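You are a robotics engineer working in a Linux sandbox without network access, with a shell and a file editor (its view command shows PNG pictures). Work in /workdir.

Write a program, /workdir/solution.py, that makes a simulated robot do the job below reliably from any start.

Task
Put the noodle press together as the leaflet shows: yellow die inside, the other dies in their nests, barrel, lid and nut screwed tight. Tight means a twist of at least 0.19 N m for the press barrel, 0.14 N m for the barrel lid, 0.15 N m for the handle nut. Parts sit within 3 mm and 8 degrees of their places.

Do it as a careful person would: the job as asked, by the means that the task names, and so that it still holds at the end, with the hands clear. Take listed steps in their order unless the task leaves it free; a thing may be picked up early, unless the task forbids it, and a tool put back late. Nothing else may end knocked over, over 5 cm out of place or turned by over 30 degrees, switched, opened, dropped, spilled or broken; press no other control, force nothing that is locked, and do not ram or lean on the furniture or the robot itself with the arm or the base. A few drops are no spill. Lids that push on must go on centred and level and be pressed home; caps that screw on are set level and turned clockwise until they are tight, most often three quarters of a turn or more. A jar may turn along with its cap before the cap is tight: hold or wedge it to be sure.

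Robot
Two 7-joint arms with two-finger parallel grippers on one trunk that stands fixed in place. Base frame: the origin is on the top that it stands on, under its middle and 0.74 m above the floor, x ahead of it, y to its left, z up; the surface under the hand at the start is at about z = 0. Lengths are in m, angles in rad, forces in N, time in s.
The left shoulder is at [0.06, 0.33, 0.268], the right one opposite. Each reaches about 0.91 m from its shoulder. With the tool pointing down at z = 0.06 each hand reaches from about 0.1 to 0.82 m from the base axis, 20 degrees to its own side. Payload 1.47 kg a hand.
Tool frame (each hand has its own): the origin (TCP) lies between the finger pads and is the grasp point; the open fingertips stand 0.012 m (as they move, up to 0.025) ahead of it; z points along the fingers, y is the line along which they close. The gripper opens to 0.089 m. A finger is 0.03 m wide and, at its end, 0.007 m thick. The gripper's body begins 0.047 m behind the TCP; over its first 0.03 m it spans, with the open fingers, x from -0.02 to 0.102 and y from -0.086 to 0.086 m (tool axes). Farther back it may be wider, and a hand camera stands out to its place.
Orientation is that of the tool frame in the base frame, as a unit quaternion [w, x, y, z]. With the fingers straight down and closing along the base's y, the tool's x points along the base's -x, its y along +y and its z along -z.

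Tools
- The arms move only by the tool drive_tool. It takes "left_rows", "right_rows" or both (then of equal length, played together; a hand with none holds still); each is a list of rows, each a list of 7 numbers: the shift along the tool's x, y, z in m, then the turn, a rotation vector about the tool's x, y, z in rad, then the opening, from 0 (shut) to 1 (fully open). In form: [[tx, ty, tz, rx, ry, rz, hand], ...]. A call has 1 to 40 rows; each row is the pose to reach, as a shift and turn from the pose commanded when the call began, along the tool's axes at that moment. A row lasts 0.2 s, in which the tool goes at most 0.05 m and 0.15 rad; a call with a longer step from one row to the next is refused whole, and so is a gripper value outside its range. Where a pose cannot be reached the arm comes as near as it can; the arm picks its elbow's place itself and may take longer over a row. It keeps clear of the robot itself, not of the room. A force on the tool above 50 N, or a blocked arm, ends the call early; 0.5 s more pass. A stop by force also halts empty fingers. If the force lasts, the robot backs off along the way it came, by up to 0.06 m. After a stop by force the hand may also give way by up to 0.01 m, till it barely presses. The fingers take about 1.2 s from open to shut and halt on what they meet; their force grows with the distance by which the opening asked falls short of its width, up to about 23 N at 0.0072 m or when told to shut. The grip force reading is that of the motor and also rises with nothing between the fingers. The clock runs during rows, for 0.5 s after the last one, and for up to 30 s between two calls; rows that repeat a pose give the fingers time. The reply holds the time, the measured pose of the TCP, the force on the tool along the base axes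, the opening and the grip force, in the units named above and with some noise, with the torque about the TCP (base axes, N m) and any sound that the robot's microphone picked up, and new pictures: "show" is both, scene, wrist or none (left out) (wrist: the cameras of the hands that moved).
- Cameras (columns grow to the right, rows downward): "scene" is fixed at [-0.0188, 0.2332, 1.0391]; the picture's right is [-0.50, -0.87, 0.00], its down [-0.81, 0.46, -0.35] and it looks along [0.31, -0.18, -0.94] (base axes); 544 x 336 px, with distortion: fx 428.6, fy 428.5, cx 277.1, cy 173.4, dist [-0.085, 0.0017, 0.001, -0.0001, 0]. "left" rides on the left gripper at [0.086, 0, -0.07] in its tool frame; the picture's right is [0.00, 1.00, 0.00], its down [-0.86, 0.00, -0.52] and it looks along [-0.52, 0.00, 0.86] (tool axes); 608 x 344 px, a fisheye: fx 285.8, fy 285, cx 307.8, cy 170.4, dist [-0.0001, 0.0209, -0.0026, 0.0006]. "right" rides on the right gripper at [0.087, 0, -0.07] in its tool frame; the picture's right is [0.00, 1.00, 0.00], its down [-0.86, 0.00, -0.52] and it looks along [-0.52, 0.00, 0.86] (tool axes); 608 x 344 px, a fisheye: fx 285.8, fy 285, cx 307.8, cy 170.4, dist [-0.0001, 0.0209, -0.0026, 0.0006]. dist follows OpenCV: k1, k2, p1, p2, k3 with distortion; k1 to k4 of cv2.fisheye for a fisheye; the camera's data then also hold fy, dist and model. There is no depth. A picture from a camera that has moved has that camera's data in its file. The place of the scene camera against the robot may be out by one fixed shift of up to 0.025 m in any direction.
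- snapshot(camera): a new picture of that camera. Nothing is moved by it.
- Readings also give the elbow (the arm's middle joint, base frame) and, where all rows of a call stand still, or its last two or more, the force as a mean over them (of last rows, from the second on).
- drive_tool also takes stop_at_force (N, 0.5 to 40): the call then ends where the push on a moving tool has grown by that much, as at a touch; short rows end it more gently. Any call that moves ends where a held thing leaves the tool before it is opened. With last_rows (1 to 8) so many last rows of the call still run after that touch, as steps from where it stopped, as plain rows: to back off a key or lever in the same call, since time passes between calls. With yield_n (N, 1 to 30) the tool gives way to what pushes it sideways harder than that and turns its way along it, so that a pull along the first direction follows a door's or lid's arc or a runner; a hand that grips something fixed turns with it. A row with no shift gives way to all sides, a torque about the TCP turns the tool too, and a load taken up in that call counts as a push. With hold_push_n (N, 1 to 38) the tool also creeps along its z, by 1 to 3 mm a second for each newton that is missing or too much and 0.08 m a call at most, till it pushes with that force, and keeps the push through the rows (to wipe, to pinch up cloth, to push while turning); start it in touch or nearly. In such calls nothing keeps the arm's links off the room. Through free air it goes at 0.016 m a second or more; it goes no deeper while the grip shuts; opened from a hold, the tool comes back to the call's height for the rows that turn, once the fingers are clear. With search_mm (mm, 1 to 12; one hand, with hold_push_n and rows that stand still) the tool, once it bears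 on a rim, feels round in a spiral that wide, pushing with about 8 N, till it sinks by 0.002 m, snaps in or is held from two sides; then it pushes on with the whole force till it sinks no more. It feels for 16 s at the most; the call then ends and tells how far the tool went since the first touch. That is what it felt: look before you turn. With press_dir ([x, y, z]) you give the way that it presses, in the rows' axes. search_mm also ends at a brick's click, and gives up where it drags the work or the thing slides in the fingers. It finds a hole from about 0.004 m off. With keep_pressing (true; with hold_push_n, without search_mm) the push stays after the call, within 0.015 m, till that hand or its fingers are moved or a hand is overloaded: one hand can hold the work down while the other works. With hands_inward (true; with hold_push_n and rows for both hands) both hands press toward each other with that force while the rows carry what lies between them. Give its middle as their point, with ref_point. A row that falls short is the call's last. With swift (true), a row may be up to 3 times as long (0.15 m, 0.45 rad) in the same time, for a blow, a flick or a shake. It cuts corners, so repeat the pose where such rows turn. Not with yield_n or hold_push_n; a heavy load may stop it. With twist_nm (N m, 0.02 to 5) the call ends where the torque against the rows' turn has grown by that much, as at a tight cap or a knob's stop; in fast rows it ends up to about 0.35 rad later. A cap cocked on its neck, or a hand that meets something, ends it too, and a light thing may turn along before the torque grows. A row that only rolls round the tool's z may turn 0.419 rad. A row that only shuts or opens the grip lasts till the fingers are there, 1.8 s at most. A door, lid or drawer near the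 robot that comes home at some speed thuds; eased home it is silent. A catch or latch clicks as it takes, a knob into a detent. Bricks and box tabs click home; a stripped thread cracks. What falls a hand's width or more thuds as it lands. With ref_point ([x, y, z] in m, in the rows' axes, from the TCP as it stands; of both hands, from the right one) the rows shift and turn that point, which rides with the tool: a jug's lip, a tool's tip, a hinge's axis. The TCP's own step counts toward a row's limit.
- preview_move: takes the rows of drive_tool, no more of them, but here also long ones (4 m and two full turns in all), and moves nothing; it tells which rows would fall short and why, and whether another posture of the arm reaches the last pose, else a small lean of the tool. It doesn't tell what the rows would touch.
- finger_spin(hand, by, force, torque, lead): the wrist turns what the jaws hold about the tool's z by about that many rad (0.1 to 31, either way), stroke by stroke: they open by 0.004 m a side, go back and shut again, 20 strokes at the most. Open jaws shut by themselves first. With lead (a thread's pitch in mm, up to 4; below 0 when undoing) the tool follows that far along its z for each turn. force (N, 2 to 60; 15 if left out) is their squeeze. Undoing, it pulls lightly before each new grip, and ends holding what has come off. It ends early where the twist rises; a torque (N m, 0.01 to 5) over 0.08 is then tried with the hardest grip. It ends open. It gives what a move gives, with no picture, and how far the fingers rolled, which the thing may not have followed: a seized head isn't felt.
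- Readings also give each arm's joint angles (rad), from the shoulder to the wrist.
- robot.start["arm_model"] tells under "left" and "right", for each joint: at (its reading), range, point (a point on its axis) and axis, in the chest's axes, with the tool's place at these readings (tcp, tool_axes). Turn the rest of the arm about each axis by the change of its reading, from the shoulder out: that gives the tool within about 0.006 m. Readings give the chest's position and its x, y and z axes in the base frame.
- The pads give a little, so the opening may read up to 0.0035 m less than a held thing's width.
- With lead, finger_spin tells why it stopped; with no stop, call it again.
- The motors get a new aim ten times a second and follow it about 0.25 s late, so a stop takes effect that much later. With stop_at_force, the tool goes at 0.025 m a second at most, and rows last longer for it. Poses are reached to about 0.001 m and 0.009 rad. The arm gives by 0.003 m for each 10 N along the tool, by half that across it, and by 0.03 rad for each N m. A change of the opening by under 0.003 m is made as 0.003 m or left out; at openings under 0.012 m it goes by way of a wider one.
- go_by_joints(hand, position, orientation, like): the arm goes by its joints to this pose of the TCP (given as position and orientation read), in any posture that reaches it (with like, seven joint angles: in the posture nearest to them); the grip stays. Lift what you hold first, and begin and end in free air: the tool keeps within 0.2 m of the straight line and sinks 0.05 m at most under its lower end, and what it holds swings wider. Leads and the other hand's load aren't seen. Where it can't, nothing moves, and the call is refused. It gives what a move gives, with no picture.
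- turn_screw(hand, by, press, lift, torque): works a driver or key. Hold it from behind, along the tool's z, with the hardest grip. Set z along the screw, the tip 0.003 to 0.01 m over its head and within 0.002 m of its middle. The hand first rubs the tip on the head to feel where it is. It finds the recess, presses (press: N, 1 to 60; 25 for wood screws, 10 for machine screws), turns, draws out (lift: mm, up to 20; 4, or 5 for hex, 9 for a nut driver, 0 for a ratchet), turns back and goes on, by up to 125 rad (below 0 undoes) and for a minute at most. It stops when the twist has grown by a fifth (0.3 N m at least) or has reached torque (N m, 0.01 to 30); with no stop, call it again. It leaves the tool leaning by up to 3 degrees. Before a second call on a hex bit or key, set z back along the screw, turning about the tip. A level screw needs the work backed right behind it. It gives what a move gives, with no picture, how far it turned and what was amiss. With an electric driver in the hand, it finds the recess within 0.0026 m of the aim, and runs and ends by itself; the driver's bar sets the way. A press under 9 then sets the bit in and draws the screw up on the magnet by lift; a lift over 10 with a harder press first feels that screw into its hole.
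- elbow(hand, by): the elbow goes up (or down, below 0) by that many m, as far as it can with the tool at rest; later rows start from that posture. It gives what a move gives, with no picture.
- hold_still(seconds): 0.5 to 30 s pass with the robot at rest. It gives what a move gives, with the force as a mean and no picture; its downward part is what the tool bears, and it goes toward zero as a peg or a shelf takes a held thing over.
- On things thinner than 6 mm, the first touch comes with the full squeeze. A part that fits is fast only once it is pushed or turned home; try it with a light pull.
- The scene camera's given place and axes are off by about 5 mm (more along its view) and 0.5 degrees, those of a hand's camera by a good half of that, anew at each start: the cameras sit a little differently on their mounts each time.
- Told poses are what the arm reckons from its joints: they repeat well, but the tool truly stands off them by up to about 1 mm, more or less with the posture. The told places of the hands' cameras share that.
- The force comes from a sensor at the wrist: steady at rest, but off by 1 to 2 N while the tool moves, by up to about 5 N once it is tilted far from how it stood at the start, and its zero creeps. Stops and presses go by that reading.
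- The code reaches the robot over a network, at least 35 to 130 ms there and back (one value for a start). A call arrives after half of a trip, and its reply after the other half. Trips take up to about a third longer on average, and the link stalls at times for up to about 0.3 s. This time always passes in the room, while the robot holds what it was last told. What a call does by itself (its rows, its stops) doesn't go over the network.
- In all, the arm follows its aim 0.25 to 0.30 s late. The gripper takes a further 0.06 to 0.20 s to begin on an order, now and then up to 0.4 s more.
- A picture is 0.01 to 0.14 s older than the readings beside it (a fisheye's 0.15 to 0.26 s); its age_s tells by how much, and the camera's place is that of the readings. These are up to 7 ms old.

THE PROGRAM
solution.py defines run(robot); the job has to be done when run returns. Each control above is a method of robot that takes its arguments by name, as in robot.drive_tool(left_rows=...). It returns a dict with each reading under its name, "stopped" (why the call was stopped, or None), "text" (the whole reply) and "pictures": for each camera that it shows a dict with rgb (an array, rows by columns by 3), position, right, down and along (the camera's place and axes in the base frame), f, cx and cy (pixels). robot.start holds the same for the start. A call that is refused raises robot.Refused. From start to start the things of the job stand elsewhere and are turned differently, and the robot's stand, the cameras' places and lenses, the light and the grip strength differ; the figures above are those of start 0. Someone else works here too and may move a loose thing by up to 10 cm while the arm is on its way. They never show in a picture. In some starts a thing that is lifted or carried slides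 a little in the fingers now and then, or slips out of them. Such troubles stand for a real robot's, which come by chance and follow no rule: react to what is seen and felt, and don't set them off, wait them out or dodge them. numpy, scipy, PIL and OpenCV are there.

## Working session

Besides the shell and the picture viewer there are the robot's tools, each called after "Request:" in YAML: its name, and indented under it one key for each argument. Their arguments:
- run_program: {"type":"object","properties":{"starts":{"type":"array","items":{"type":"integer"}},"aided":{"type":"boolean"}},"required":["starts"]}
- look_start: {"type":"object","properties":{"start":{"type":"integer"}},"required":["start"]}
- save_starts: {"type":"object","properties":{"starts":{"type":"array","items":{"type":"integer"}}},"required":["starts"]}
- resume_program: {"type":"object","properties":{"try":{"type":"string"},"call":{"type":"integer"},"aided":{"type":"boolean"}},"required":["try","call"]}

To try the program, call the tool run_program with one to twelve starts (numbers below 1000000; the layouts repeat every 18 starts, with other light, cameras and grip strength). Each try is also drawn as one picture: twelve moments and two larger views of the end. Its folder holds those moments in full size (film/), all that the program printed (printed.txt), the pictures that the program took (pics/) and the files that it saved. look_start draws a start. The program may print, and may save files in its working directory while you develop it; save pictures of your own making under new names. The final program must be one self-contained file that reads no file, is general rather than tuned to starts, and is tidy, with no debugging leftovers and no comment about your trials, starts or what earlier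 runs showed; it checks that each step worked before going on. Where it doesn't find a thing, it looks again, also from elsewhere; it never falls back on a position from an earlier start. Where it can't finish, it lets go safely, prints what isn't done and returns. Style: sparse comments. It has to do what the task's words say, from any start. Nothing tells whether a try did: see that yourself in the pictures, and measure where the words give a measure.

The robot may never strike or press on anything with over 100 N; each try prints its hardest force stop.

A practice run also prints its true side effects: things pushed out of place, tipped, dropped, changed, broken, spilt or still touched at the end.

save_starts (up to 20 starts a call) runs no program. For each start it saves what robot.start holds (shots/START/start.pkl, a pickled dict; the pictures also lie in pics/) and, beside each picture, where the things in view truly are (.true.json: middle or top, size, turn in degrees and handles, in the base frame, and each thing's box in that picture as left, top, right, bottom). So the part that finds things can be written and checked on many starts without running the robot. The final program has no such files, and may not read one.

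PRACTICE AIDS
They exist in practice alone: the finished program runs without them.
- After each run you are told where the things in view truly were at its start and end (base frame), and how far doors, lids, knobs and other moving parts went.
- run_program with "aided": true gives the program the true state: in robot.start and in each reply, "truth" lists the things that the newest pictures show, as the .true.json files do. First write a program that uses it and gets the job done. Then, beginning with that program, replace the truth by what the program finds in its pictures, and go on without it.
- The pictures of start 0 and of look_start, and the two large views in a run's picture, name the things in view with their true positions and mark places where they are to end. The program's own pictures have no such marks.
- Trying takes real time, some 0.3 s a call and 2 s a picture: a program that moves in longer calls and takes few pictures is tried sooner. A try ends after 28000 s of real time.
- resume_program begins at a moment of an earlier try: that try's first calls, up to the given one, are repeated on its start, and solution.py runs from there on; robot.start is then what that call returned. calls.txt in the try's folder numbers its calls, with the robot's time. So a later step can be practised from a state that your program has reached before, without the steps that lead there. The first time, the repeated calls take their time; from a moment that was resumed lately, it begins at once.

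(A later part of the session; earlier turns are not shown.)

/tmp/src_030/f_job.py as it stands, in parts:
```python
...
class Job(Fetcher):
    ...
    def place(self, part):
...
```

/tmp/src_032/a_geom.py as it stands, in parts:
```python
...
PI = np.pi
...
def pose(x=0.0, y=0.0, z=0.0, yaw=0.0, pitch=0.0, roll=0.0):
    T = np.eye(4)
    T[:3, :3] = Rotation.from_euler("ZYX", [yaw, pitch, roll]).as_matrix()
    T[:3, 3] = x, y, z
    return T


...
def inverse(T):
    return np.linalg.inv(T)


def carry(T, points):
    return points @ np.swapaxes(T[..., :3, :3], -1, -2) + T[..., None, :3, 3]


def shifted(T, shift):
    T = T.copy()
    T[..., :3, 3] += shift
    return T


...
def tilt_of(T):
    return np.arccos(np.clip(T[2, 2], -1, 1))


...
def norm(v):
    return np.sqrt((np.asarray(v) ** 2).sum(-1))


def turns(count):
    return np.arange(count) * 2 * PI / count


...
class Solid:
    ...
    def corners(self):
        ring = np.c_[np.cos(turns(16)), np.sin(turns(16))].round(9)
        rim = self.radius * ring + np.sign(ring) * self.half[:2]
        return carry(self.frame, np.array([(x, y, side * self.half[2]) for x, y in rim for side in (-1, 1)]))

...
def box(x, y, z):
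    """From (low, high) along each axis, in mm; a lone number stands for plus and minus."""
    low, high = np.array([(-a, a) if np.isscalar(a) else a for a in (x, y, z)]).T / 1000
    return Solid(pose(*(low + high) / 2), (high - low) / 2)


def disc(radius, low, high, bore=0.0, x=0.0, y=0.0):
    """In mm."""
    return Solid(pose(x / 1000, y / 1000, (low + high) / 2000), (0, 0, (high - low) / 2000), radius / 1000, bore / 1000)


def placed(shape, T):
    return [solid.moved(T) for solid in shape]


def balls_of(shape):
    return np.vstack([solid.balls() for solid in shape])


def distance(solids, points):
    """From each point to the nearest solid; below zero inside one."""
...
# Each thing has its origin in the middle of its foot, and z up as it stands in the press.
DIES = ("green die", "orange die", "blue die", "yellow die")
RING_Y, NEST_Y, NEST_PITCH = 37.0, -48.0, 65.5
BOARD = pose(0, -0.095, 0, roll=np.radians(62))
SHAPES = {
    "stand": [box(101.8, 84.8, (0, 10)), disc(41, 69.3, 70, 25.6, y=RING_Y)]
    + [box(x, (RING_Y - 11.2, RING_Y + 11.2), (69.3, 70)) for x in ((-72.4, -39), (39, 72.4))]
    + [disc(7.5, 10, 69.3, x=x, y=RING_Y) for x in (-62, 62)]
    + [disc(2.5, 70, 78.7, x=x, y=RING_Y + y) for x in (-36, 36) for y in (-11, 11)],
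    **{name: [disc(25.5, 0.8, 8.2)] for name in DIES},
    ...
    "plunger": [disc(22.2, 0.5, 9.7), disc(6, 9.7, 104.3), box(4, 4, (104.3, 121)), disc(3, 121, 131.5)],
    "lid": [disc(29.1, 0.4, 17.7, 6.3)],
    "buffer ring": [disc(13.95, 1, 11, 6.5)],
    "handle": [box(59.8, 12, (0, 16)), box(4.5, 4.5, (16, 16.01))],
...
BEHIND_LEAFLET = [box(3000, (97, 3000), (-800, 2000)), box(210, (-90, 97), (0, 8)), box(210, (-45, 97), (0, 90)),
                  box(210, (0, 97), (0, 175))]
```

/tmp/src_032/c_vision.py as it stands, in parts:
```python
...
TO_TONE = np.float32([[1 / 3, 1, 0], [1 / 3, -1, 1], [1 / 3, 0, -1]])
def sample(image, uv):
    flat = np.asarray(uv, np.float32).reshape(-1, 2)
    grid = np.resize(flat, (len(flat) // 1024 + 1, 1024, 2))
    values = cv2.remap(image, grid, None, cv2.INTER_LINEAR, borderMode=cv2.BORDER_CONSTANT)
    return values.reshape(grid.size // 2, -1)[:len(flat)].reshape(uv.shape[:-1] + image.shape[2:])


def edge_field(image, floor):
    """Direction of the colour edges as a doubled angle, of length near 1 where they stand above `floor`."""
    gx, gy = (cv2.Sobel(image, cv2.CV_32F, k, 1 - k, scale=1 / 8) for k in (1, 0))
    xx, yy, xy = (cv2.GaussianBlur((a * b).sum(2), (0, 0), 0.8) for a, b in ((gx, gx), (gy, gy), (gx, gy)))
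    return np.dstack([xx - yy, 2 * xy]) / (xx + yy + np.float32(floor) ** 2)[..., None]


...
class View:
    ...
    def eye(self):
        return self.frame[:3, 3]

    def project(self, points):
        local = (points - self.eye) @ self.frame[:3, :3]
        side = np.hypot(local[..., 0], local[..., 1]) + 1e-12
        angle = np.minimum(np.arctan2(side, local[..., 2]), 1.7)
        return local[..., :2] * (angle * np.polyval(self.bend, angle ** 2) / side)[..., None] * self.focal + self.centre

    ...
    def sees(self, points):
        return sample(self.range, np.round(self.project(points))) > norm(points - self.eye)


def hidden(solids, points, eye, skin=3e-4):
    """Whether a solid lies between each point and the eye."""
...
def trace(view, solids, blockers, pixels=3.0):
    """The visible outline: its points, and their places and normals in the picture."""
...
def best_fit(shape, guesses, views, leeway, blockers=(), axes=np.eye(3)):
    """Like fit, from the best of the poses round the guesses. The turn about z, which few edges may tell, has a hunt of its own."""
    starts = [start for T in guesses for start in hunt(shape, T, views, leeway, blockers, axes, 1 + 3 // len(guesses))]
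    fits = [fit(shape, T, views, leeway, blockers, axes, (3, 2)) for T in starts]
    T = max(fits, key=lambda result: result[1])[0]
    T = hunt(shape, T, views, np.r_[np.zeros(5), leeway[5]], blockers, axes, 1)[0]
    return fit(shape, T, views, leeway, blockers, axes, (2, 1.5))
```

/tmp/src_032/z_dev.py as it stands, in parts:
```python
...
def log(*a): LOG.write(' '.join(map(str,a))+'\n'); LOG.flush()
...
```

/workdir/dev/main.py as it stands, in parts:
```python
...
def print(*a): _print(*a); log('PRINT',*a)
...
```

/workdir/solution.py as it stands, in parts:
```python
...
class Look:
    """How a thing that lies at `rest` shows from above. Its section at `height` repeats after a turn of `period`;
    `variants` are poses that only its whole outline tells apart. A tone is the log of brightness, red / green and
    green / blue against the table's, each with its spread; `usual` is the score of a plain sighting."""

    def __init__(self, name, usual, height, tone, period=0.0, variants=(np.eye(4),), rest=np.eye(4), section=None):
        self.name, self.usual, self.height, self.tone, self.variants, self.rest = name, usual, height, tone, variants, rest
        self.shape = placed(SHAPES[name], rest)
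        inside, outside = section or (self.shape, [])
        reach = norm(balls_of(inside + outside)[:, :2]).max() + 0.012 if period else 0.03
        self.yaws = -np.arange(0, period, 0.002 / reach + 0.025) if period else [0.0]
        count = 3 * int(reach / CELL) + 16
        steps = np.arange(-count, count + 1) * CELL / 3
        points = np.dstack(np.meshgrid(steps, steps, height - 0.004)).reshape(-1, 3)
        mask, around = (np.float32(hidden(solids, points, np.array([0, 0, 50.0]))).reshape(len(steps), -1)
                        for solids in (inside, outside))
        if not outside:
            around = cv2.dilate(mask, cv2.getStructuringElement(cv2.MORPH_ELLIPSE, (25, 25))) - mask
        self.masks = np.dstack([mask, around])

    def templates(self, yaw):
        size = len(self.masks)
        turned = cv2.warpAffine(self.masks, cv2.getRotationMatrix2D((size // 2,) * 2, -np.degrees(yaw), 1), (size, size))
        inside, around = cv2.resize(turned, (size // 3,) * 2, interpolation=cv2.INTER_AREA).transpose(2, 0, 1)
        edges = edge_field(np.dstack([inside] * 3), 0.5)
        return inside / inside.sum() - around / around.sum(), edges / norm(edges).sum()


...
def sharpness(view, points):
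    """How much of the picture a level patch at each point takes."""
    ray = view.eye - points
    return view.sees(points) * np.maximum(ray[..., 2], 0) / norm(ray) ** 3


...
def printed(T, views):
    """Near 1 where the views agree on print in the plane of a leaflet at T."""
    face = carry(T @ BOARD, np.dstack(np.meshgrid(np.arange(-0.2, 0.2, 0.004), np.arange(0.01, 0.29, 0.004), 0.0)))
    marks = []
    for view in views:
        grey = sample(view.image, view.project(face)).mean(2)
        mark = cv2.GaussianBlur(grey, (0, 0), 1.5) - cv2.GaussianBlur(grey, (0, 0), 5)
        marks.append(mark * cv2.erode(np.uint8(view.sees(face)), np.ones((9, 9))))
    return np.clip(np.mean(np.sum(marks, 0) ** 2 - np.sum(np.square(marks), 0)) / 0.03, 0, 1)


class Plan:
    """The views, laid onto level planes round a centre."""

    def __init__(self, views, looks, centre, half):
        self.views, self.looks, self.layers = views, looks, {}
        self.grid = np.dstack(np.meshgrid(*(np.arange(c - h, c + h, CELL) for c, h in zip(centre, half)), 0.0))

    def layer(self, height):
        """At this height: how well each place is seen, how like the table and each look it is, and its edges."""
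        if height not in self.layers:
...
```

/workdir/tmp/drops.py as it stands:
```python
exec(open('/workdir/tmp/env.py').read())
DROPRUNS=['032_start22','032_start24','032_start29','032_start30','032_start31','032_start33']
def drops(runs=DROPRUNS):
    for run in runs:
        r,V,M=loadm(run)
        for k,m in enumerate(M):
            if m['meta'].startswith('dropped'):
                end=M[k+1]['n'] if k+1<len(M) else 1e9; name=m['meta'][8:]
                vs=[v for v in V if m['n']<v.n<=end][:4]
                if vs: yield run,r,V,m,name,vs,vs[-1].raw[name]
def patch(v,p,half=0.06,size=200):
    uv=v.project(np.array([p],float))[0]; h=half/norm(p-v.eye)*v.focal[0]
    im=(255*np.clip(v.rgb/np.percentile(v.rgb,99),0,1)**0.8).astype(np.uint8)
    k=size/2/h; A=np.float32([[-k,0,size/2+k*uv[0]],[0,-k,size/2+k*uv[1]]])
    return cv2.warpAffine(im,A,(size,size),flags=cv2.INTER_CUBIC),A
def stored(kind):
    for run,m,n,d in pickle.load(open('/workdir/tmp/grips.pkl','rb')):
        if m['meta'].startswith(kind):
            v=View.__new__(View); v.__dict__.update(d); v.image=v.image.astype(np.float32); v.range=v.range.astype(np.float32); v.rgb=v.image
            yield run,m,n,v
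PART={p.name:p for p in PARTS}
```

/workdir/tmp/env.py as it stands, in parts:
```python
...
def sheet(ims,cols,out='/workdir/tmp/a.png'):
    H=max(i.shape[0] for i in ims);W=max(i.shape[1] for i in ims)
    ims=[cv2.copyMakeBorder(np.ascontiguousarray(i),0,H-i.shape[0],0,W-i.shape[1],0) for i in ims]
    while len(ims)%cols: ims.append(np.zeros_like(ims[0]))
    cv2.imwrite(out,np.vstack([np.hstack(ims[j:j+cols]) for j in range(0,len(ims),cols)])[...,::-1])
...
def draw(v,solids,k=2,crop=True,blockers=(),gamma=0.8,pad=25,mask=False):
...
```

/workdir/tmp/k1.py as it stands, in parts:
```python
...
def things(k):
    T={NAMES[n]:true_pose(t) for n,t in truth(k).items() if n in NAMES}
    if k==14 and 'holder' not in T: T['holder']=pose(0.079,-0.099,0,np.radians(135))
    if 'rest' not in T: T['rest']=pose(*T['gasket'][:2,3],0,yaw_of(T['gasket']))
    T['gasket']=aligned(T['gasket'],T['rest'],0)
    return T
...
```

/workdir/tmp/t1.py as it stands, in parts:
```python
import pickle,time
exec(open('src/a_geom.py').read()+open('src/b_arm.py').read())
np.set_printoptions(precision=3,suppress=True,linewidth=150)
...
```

```bash
cd /workdir && python - <<'E'
p='src/a_geom.py'; s=open(p).read()
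s=s.replace('''"lid": [disc(29.1, 0.4, 17.7, 6.3)],''','''"lid": [disc(29.1, 0.4, 17.5, 26.3), disc(28.6, 14, 17.9, 6.3)],''')
s=s.replace('''def balls_of(shape):''','''def hull_of(shape):
    return np.vstack([np.zeros(3)] + [solid.corners() for solid in shape])


def balls_of(shape):''')
open(p,'w').write(s)
E
cat > src/c_wfind.py <<'E'


# ---------------------------------------------------------------- finding things

CELL = 0.0025
ON_TABLE = (0.004, 0.004, 0, 0, 0, 0.1)
ANY_WAY = np.array([0.005, 0.005, 0.006, 0.2, 0.2, 0.15])

# The log of brightness, red / green and green / blue against the table's, each with its spread.
STEEL = (0, 0.7), (-0.13, 0.08), (-0.22, 0.11)
TONES = {
    "table": ((0, 0.6), (0, 0.07), (0, 0.1)),
    "leaflet": ((0.3, 0.5), (-0.12, 0.1), (-0.2, 0.1)),
    "stand": ((-0.6, 0.6), (0.62, 0.25), (-0.18, 0.15)),
    "green die": ((-0.3, 0.6), (-0.6, 0.25), (0.2, 0.25)),
    "orange die": ((-0.25, 0.6), (0.41, 0.13), (0.4, 0.25)),
    "blue die": ((-0.25, 0.6), (-0.53, 0.2), (-0.7, 0.2)),
    "yellow die": ((-0.15, 0.6), (0.05, 0.12), (0.85, 0.4)),
    "gasket": ((-0.8, 0.6), (0.6, 0.22), (0.03, 0.13)),
    "holder": STEEL, "barrel": STEEL, "plunger": STEEL, "lid": STEEL,
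    "buffer ring": ((-1.2, 0.4), (-0.07, 0.1), (-0.14, 0.14)),
    "handle": ((-0.33, 0.4), (0.14, 0.07), (0.14, 0.1)),
    "nut": ((-0.9, 0.4), (-0.12, 0.1), (-0.2, 0.13)),
}


def likeness(image, name):
    middle, spread = np.float32(TONES[name]).T
    return np.exp((np.log((image + 0.1) / 1.1) @ TO_TONE - middle) ** 2 @ (-0.5 / spread ** 2))


def tint(name, T, views, blockers):
    """The share of a thing's outline that has its colour beside it."""
    shares = [np.zeros(5)]
    for view in views:
        _, uv, normals = trace(view, placed(SHAPES[name], T), blockers)
        shares.append(likeness(sample(view.image, uv[:, None] + normals[:, None] * [[-1.5], [1.5]]), name).max(1))
    return np.concatenate(shares).mean()


def flip(name):
    """The turn that puts a thing upside down in its own place."""
    return pose(z=hull_of(SHAPES[name])[:, 2].max(), roll=PI)


def lying(name, roll=PI / 2):
    """The pose of a thing on its side, with its middle over the origin."""
    T = pose(roll=roll)
    return shifted(T, (0, -T[1, 2] * flip(name)[2, 3] / 2, -carry(T, hull_of(SHAPES[name]))[:, 2].min()))


class Look:
    """How a thing that lies at `rest` shows from above. Its section at `height` repeats after a turn of `period`;
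    `variants` are poses that only its whole outline tells apart. `usual` is the score of a plain sighting."""

    def __init__(self, name, height, usual=1.0, period=0.0, variants=(np.eye(4),), rest=np.eye(4), section=None):
        self.name, self.usual, self.height, self.variants, self.rest = name, usual, height, variants, rest
        self.shape = placed(SHAPES[name], rest)
        inside, outside = section or (self.shape, [])
        reach = norm(balls_of(inside + outside)[:, :2]).max() + 0.012 if period else 0.03
        self.yaws = -np.arange(0, period, 0.002 / reach + 0.025) if period else [0.0]
        count = 3 * int(max(reach, 0.03) / CELL) + 16
        steps = np.arange(-count, count + 1) * CELL / 3
        points = np.dstack(np.meshgrid(steps, steps, height - 0.004)).reshape(-1, 3)
        mask, around = (np.float32(hidden(solids, points, np.array([0, 0, 50.0]))).reshape(len(steps), -1)
                        for solids in (inside, outside))
        if not outside:
            around = cv2.dilate(mask, cv2.getStructuringElement(cv2.MORPH_ELLIPSE, (25, 25))) - mask
        self.masks = np.dstack([mask, around])

    def templates(self, yaw):
        size = len(self.masks)
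        turned = cv2.warpAffine(self.masks, cv2.getRotationMatrix2D((size // 2,) * 2, -np.degrees(yaw), 1), (size, size))
        inside, around = cv2.resize(turned, (size // 3,) * 2, interpolation=cv2.INTER_AREA).transpose(2, 0, 1)
        edges = edge_field(np.dstack([inside] * 3), 0.5)
        return inside / inside.sum() - around / around.sum(), edges / norm(edges).sum()


LEAFLET_FOOT = [box(210, (-95, -65), (0, 1))], [box(210, (-110, -95), (0, 1))] + [box(x, (-100, -65), (0, 1)) for x in ((-300, -215), (215, 300))]
EITHER_WAY = pose(), pose(yaw=PI)
LOOKS = [
    Look("leaflet", 0, 0.4, PI, section=LEAFLET_FOOT),
    Look("stand", 0.01, 0.27, PI, EITHER_WAY),
    *(Look(name, 0.01, 0.4) for name in DIES),
    Look("gasket", 0.018, 0.25, rest=pose(z=0.014)),
    Look("plunger", 0.01, 0.42),
    Look("buffer ring", 0.01, 0.42),
    Look("nut", 0.018, 0.55),
    Look("lid", 0.018, 0.45),
    Look("holder", 0.03, 0.28, variants=[pose(yaw=a) for a in turns(16)[:8]]),
    Look("barrel", 0.03, 0.3, PI, EITHER_WAY, lying("barrel")),
    Look("handle", 0.018, 0.35, PI),
]
FALLEN_LOOKS = [
    Look("gasket", 0.005),
    Look("barrel", 0.08, section=([disc(26, 0, 80, 22)], [])),
    Look("plunger", 0.014, period=2 * PI, rest=lying("plunger", np.radians(99))),
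    *(Look(name, lying(name)[2, 3], period=PI, variants=EITHER_WAY, rest=lying(name))
      for name in (*DIES, "holder", "lid", "buffer ring", "handle", "nut")),
]


def sharpness(view, points):
    """How much of the picture a level patch at each point takes."""
    ray = view.eye - points
    return view.sees(points) * np.maximum(ray[..., 2], 0) / norm(ray) ** 3


def best_views(views, point, count=4):
    around = point + 0.02 * np.array([(1, 0, 0), (0, 1, 0), (-1, 0, 0), (0, -1, 0), (0, 0, 0)])
    merits = np.array([sharpness(view, around).mean() for view in views])
    return [views[k] for k in np.argsort(-merits)[:count] if merits[k] > 0.2 * merits.max()]


def printed(T, views):
    """Near 1 where the views agree on print in the plane of a leaflet at T."""
    face = carry(T @ BOARD, np.dstack(np.meshgrid(np.arange(-0.2, 0.2, 0.004), np.arange(0.01, 0.29, 0.004), 0.0)))
    marks = []
    for view in views:
        grey = sample(view.image, view.project(face)).mean(2)
        mark = cv2.GaussianBlur(grey, (0, 0), 1.5) - cv2.GaussianBlur(grey, (0, 0), 5)
        marks.append(mark * cv2.erode(np.uint8(view.sees(face)), np.ones((9, 9))))
    return np.clip(np.mean(np.sum(marks, 0) ** 2 - np.sum(np.square(marks), 0)) / 0.03, 0, 1)


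def free_fit(name, guesses, views, blockers):
    """The pose of a part in any attitude, either way up, and a score for it."""
    half, found = pose(z=flip(name)[2, 3] / 2), []
    shape, core = placed(SHAPES[name], inverse(half)), balls_of(SHAPES[name])[:, :3]
    for T in guesses:
        for over in (pose(), pose(roll=PI))[:1 + (name in ("holder", "barrel", "lid"))]:
            middle, support = T @ half @ over, 0.0
            for scale in (1, 0.5):
                middle, support = best_fit(shape, [middle], views, scale * ANY_WAY, blockers)
            T_found = middle @ inverse(half)
            points = carry(T_found, core)
            apart = np.mean(np.minimum(distance(blockers, points), points[:, 2]) > 0)
            found.append((support * np.sqrt(tint(name, T_found, views, blockers)) * apart, T_found))
    return max(found, key=lambda result: result[0])


class Plan:
    """The views, laid onto level planes round a centre."""

    def __init__(self, views, centre, half):
        self.views, self.height, self.layer = views, None, None
        self.grid = np.dstack(np.meshgrid(*(np.arange(c - h, c + h, CELL) for c, h in zip(centre, half)), 0.0))

    def lay(self, height, names):
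        """At this height: how well each place is seen, how like each named thing it is, and its edges."""
        points, total, edges, likenesses = self.grid + (0, 0, height), 0.1, 0, dict.fromkeys(names, 0)
        for view in self.views:
            merit = cv2.erode(np.float32(sharpness(view, points)), np.ones((3, 3)))
            image = sample(view.image, view.project(points))
            total += merit
            edges += merit[..., None] * edge_field(image, view.floor * np.sqrt(merit + 1) * CELL * view.focal[0])
            for name in likenesses:
                likenesses[name] += merit * likeness(image, name)
        return 1 - 0.1 / total, {name: like / total for name, like in likenesses.items()}, edges / total[..., None]

    def proposals(self, look, layer, base=0.0):
        """Rows of merit, how well the colour stands out, yaw, x, y and z, and the share of table round it; the best first."""
        seen, likenesses, edges = layer
        best = np.full((3,) + seen.shape, -1.0, np.float32)
        for yaw in look.yaws:
            patch, rim = look.templates(yaw)
            colour, *lines = (cv2.filter2D(image, -1, template, borderType=cv2.BORDER_CONSTANT) for image, template
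                              in ((likenesses[look.name], patch), (edges[..., 0], rim[..., 0]), (edges[..., 1], rim[..., 1])))
            merit = colour + sum(lines)
            better = merit > best[0]
            best[0][better], best[1][better], best[2][better] = merit[better], colour[better], yaw
        window = (len(look.masks) // 3 + 12,) * 2
        table = cv2.blur(likenesses["table"], window) / (cv2.blur(seen, window) + 1e-6)
        peaks = (best[0] == cv2.dilate(best[0], np.ones((13, 13)))) & (best[1] > 0.04)
        found = np.c_[best[:, peaks].T, self.grid[peaks] + (0, 0, base), table[peaks]]
        return found[np.argsort(-found[:, 0])]

    def find(self, names, taken):
        """The poses of those of the named things that plainly lie on the table as laid out; no two share a place."""
        places, best = [], {}
        looks = sorted((look for look in LOOKS if look.name in names), key=lambda look: look.height)
        for height, group in itertools.groupby(looks, lambda look: look.height):
            group = list(group)
            layer = self.lay(height, ["table"] + [look.name for look in group])
            for look in group:
                found = self.proposals(look, layer)
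                free = (distance(taken, found[:, 3:6] + (0, 0, 0.005)) > 0.008) & ((found[:, 6] > 0.33) | (look.name == "leaflet"))
                for _, colour, yaw, x, y, _, _ in found[free][:4]:
                    views = best_views(self.views, np.array([x, y, height]))
                    if not views:
                        continue
                    T, support = best_fit(look.shape, [pose(x, y, 0, yaw) @ variant for variant in look.variants], views, ON_TABLE, taken)
                    if look.name == "leaflet":
                        support *= printed(T, self.views)
                    places.append(T[:3, 3])
                    key = names.index(look.name), np.argmax(norm(places - T[:3, 3]) < 0.035)
                    sighting = support * np.sqrt(colour) / look.usual, T @ look.rest
                    best[key] = max(sighting, best.get(key, sighting), key=lambda s: s[0])
        scores = np.zeros((len(names), len(places)))
        for key, (score, _) in best.items():
            scores[key] = score * (score > 0.55)
        return {names[i]: best[i, j][1] for i, j in zip(*linear_sum_assignment(-scores)) if scores[i, j]}

    def fallen(self, name, taken, bases):
        """Scored poses of a part that may lie in any way, on the table or on what is `taken` at the heights `bases`."""
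        guesses = []
        for look, base in itertools.product([look for look in LOOKS + FALLEN_LOOKS if look.name == name], bases):
            found = self.proposals(look, self.lay(base + look.height, ["table", name]), base)
            borne = distance(taken, found[:, 3:6]) < 0.035 if base else True
            clear = distance(taken, found[:, 3:6] + (0, 0, look.height + 0.004)) > 0.002
            guesses += [(merit, pose(x, y, z, yaw), look) for merit, _, yaw, x, y, z, _ in found[borne & clear][:2]]
        found = []
        for _, T, look in sorted(guesses, key=lambda guess: -guess[0])[:6]:
            views = best_views(self.views, T[:3, 3] + (0, 0, look.height))
            if views:
                T = best_fit(look.shape, [T @ variant for variant in look.variants], views, ON_TABLE, taken)[0]
                found.append(free_fit(name, [T @ look.rest], views, taken))
        return sorted(found, key=lambda result: -result[0])
E
cat > tmp/f11.py <<'E'
exec(open('/workdir/tmp/drops.py').read())
only=sys.argv[1:]; ims=[]
for run,r,V,m,name,vs,t in drops():
    if only and not any(o in (run[-2:],name.split()[0],run[-2:]+name.split()[0]) for o in only): continue
    if run[-2:]=='30' and name=='handle': continue
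    r.things=dict(m['things']); last=r.things.pop(name)[:3,3]; taken=r.solids()+placed(BEHIND_LEAFLET,r.things['leaflet'])
    top=max([0.07]+[r.things[n][2,3]+PART[n].length for n in m['press'][1:]])
    t0=time.process_time(); F=Plan(vs,last[:2],(0.3,0.3)).fallen(name,taken,sorted({0,0.015,0.07,round(top,3)})); p=PART[name]; c=np.array(t['centre'])
    right=[(s,T) for s,T in F if norm(p.middle(T)-c)<0.012]; wrong=[s for s,T in F if norm(p.middle(T)-c)>0.03]
    if F:
        s,T=F[0]; print(run[-2:],f'{name[:6]:7} s={s:.2f} err={((p.middle(T)-c)*1000).round().astype(int).tolist()} tilt {np.degrees(tilt_of(T)):.0f}/{t["tilt"]} z={c[2]}',f'right {right[0][0]:.2f}' if right and right[0][0]!=s else '',f'wrong {max(wrong+[0]):.2f} d={norm((c-last)[:2]):.2f} {time.process_time()-t0:.0f}s',flush=True)
        if only:
            for v in best_views(vs,c,2): ims.append(cv2.resize(np.ascontiguousarray(draw(v,[placed(p.shape,T)],k=3,blockers=taken)),(250,220)))
    else: print(run,name,'none')
if ims: sheet(ims,6)
E
(OMP_NUM_THREADS=1 python tmp/f11.py 22 24 29 > tmp/o1.txt 2>&1 &) ; OMP_NUM_THREADS=1 python tmp/f11.py 30 31 33 > tmp/o2.txt 2>&1; sleep 5; cat tmp/o1.txt tmp/o2.txt
```

```text
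22 plunge  s=0.42 err=[0, 2, 4] tilt 0/0 z=0.066  wrong 0.25 d=0.00 11s
22 lid     s=0.45 err=[0, 0, -4] tilt 11/13 z=0.025  wrong 0.39 d=0.02 11s
24 plunge  s=0.55 err=[174, -123, 73] tilt 92/104 z=0.019 right 0.47 wrong 0.55 d=0.06 11s
24 lid     s=0.51 err=[-1, 0, 2] tilt 172/172 z=0.029  wrong 0.41 d=0.03 11s
24 buffer  s=0.52 err=[0, 0, -1] tilt 3/0 z=0.006  wrong 0.23 d=0.01 6s
24 nut     s=0.17 err=[180, 151, -5] tilt 13/0 z=0.09 right 0.00 wrong 0.17 d=0.00 5s
29 green   s=0.55 err=[0, 0, 3] tilt 8/0 z=0.02  wrong 0.10 d=0.07 6s
29 orange  s=0.65 err=[-1, 1, 2] tilt 18/161 z=0.022  wrong 0.15 d=0.06 6s
29 blue d  s=0.57 err=[-1, 1, 2] tilt 22/22 z=0.013  wrong 0.00 d=0.06 7s
29 holder  s=0.52 err=[172, -146, 14] tilt 55/0 z=0.015 right 0.40 wrong 0.52 d=0.14 14s
29 yellow  s=0.62 err=[0, -1, 0] tilt 2/0 z=0.005  wrong 0.10 d=0.01 6s
29 gasket  s=0.34 err=[0, 0, -1] tilt 1/0 z=0.073  wrong 0.25 d=0.01 6s
29 barrel  s=0.32 err=[0, 0, -3] tilt 92/90 z=0.028  wrong 0.25 d=0.11 13s
29 plunge  s=0.48 err=[-1, 0, 1] tilt 101/99 z=0.013  wrong 0.25 d=0.11 11s
29 lid     s=0.59 err=[-84, -186, 41] tilt 131/180 z=0.033 right 0.47 wrong 0.59 d=0.06 11s
30 yellow  s=0.53 err=[0, 0, 1] tilt 3/0 z=0.005  wrong 0.07 d=0.00 7s
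30 gasket  s=0.43 err=[1, -1, 1] tilt 3/180 z=0.003  wrong 0.13 d=0.12 5s
30 barrel  s=0.38 err=[-1, 0, 0] tilt 1/0 z=0.134  wrong 0.30 d=0.00 15s
30 plunge  s=0.46 err=[0, -1, 0] tilt 102/99 z=0.013  wrong 0.23 d=0.13 11s
30 lid     s=0.50 err=[1, -1, 0] tilt 4/0 z=0.009  wrong 0.35 d=0.00 14s
30 buffer  s=0.50 err=[0, 0, 1] tilt 2/180 z=0.006  wrong 0.22 d=0.07 6s
31 green   s=0.59 err=[-2, 1, -2] tilt 3/0 z=0.005  wrong 0.00 d=0.17 4s
31 orange  s=0.61 err=[-1, 1, 2] tilt 3/0 z=0.005  wrong 0.25 d=0.18 7s
31 blue d  s=0.55 err=[-2, 2, 0] tilt 12/13 z=0.01  wrong 0.00 d=0.16 6s
31 holder  s=0.53 err=[162, -241, 83] tilt 47/0 z=0.015 right 0.48 wrong 0.53 d=0.01 12s
31 yellow  s=0.45 err=[-3, 4, -5] tilt 1/0 z=0.005  wrong 0.12 d=0.23 5s
31 gasket  s=0.55 err=[-2, 1, 2] tilt 2/0 z=0.017  wrong 0.18 d=0.00 5s
31 barrel  s=0.33 err=[-1, 0, 1] tilt 91/90 z=0.028  wrong 0.25 d=0.09 16s
31 plunge  s=0.60 err=[-1, 1, 2] tilt 101/99 z=0.013  wrong 0.22 d=0.15 11s
31 lid     s=0.52 err=[-1, 1, -1] tilt 4/0 z=0.009  wrong 0.48 d=0.00 9s
31 buffer  s=0.58 err=[-2, 0, 0] tilt 2/180 z=0.006  wrong 0.33 d=0.03 5s
31 handle  s=0.18 err=[-4, 6, 62] tilt 91/90 z=0.012  wrong 0.18 d=0.06 9s
31 nut     s=0.39 err=[-1, 1, 2] tilt 18/19 z=0.022  wrong 0.24 d=0.01 5s
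33 barrel  s=0.31 err=[267, 300, 70] tilt 74/90 z=0.028 right 0.25 wrong 0.31 d=0.08 16s
33 plunge  s=0.46 err=[-1, 1, 1] tilt 99/99 z=0.013  wrong 0.27 d=0.26 11s
33 lid     s=0.51 err=[437, -289, 43] tilt 103/180 z=0.009 right 0.46 wrong 0.51 d=0.20 8s
33 handle  s=0.43 err=[3, 0, 3] tilt 1/0 z=0.008  wrong 0.18 d=0.30 8s
33 nut     s=0.39 err=[1, -1, 2] tilt 91/90 z=0.012  wrong 0.24 d=0.04 5s
```

```bash
cd /workdir && python - <<'E'
p='src/c_wfind.py'; s=open(p).read()
a=s.index('def free_fit'); b=s.index('class Plan')
s=s[:a]+'''def free_fit(name, T, views, blockers):
    """A score for a part that lies near T in any attitude, either way up, and its pose."""
    half, found = pose(z=flip(name)[2, 3] / 2), []
    for over in (pose(), pose(roll=PI))[:1 + (name in ("holder", "barrel", "lid"))]:
        middle = T @ half @ over
        for scale in (1, 0.5):
            middle, support = best_fit(placed(SHAPES[name], inverse(half)), [middle], views, scale * ANY_WAY, blockers)
        found.append((support * np.sqrt(tint(name, middle @ inverse(half), views, blockers)), middle @ inverse(half)))
    return max(found, key=lambda result: result[0])


'''+s[b:]
a=s.index('    def fallen')
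s=s[:a]+'''    def fallen(self, name, bearers, bounds, bases):
        """Scored poses of a part that may lie in any way, on the table or on the solids `bearers` at the heights `bases`."""
        guesses, found, taken = [], [], bearers + bounds
        for look, base in itertools.product([look for look in LOOKS + FALLEN_LOOKS if look.name == name], bases):
            rows = self.proposals(look, self.lay(base + look.height, ["table", name]), base)
            borne = distance(bearers, rows[:, 3:6]) < 0.035 if base else True
            clear = distance(taken, rows[:, 3:6] + (0, 0, look.height + 0.004)) > 0.002
            guesses += [(merit, pose(x, y, z, yaw), look) for merit, _, yaw, x, y, z, _ in rows[borne & clear][:2]]
        for _, T, look in sorted(guesses, key=lambda guess: -guess[0])[:8]:
            views = best_views(self.views, T[:3, 3] + (0, 0, look.height))
            if views:
                T = best_fit(look.shape, [T @ variant for variant in look.variants], views, ON_TABLE, taken)[0]
                score, T = free_fit(name, T @ look.rest, views, taken)
                hull = carry(T, hull_of(SHAPES[name]))
                if np.minimum(distance(bearers, hull), hull[:, 2]).min() < 0.012 and distance(bounds, hull).min() > -0.004:
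                    found.append((score, T))
        return sorted(found, key=lambda result: -result[0])
'''
open(p,'w').write(s)
p='tmp/f11.py'; s=open(p).read()
s=s.replace("fallen(name,taken,","fallen(name,r.solids(['leaflet']),placed(SHAPES['leaflet']+BEHIND_LEAFLET,r.things['leaflet']),")
s=s.replace("if F:\n","if F and (norm(p.middle(F[0][1])-c)>0.005 or max(wrong+[0])>0.3 or F[0][0]<0.3):\n").replace("    else: print(run,name,'none')","    elif not F: print(run,name,'none')")
s=s.replace("        if only:\n            for v in best_views(vs,c,2): ims.append(cv2.resize(np.ascontiguousarray(draw(v,[placed(p.shape,T)],k=3,blockers=taken)),(250,220)))","        W=[x for x in F if norm(p.middle(x[1])-c)>0.005]\n        for v in best_views(vs,p.middle(W[0][1]),2) if W else []: ims.append(cv2.resize(np.ascontiguousarray(draw(v,[placed(p.shape,W[0][1])],k=3,blockers=taken)),(200,180)))").replace("sheet(ims,6)","sheet(ims,6,f'/workdir/tmp/a{only[0]}.png')")
open(p,'w').write(s)
E
(OMP_NUM_THREADS=1 python tmp/f11.py 22 24 29 > tmp/o1.txt 2>&1 &) ; OMP_NUM_THREADS=1 python tmp/f11.py 30 31 33 > tmp/o2.txt 2>&1; sleep 5; cat tmp/o1.txt tmp/o2.txt; python -c "
import cv2,numpy as np
cv2.imwrite('tmp/a.png',np.vstack([cv2.imread('tmp/a22.png'),cv2.imread('tmp/a30.png')]))"
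```

```text
24 plunge  s=0.47 err=[0, -1, 1] tilt 107/104 z=0.019  wrong 0.40 d=0.06 15s
24 lid     s=0.51 err=[-1, 0, 2] tilt 172/172 z=0.029  wrong 0.50 d=0.03 18s
24 buffer  s=0.52 err=[0, 0, -1] tilt 3/0 z=0.006  wrong 0.46 d=0.01 6s
24 nut     s=0.50 err=[-215, -85, -83] tilt 7/0 z=0.09 right 0.33 wrong 0.50 d=0.00 6s
29 holder  s=0.52 err=[172, -146, 14] tilt 55/0 z=0.015 right 0.40 wrong 0.52 d=0.14 22s
29 gasket  s=0.40 err=[78, 15, -73] tilt 15/0 z=0.073 right 0.34 wrong 0.40 d=0.01 8s
29 lid     s=0.59 err=[-84, -186, 41] tilt 131/180 z=0.033 right 0.47 wrong 0.59 d=0.06 12s
30 lid     s=0.50 err=[1, -1, 0] tilt 4/0 z=0.009  wrong 0.35 d=0.00 17s
30 buffer  s=0.50 err=[0, 0, 1] tilt 2/180 z=0.006  wrong 0.34 d=0.07 6s
31 holder  s=0.48 err=[-1, 1, 0] tilt 1/0 z=0.015  wrong 0.44 d=0.01 18s
31 yellow  s=0.45 err=[-3, 4, -5] tilt 1/0 z=0.005  wrong 0.12 d=0.23 5s
31 barrel  s=0.36 err=[-35, 168, 3] tilt 0/90 z=0.028 right 0.33 wrong 0.36 d=0.09 21s
31 plunge  s=0.60 err=[-1, 1, 2] tilt 101/99 z=0.013  wrong 0.37 d=0.15 13s
31 lid     s=0.52 err=[-1, 1, -1] tilt 4/0 z=0.009  wrong 0.43 d=0.00 11s
31 buffer  s=0.58 err=[-2, 0, 0] tilt 2/180 z=0.006  wrong 0.43 d=0.03 6s
31 handle  s=0.18 err=[-4, 6, 62] tilt 91/90 z=0.012  wrong 0.18 d=0.06 11s
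31 nut     s=0.53 err=[-75, 64, -16] tilt 11/19 z=0.022 right 0.39 wrong 0.53 d=0.01 6s
33 barrel  s=0.26 err=[181, 242, 6] tilt 26/90 z=0.028 right 0.25 wrong 0.26 d=0.08 22s
33 lid     s=0.46 err=[-3, 4, -5] tilt 6/180 z=0.009  wrong 0.45 d=0.20 14s
33 nut     s=0.39 err=[1, -1, 2] tilt 91/90 z=0.012  wrong 0.31 d=0.04 7s
```

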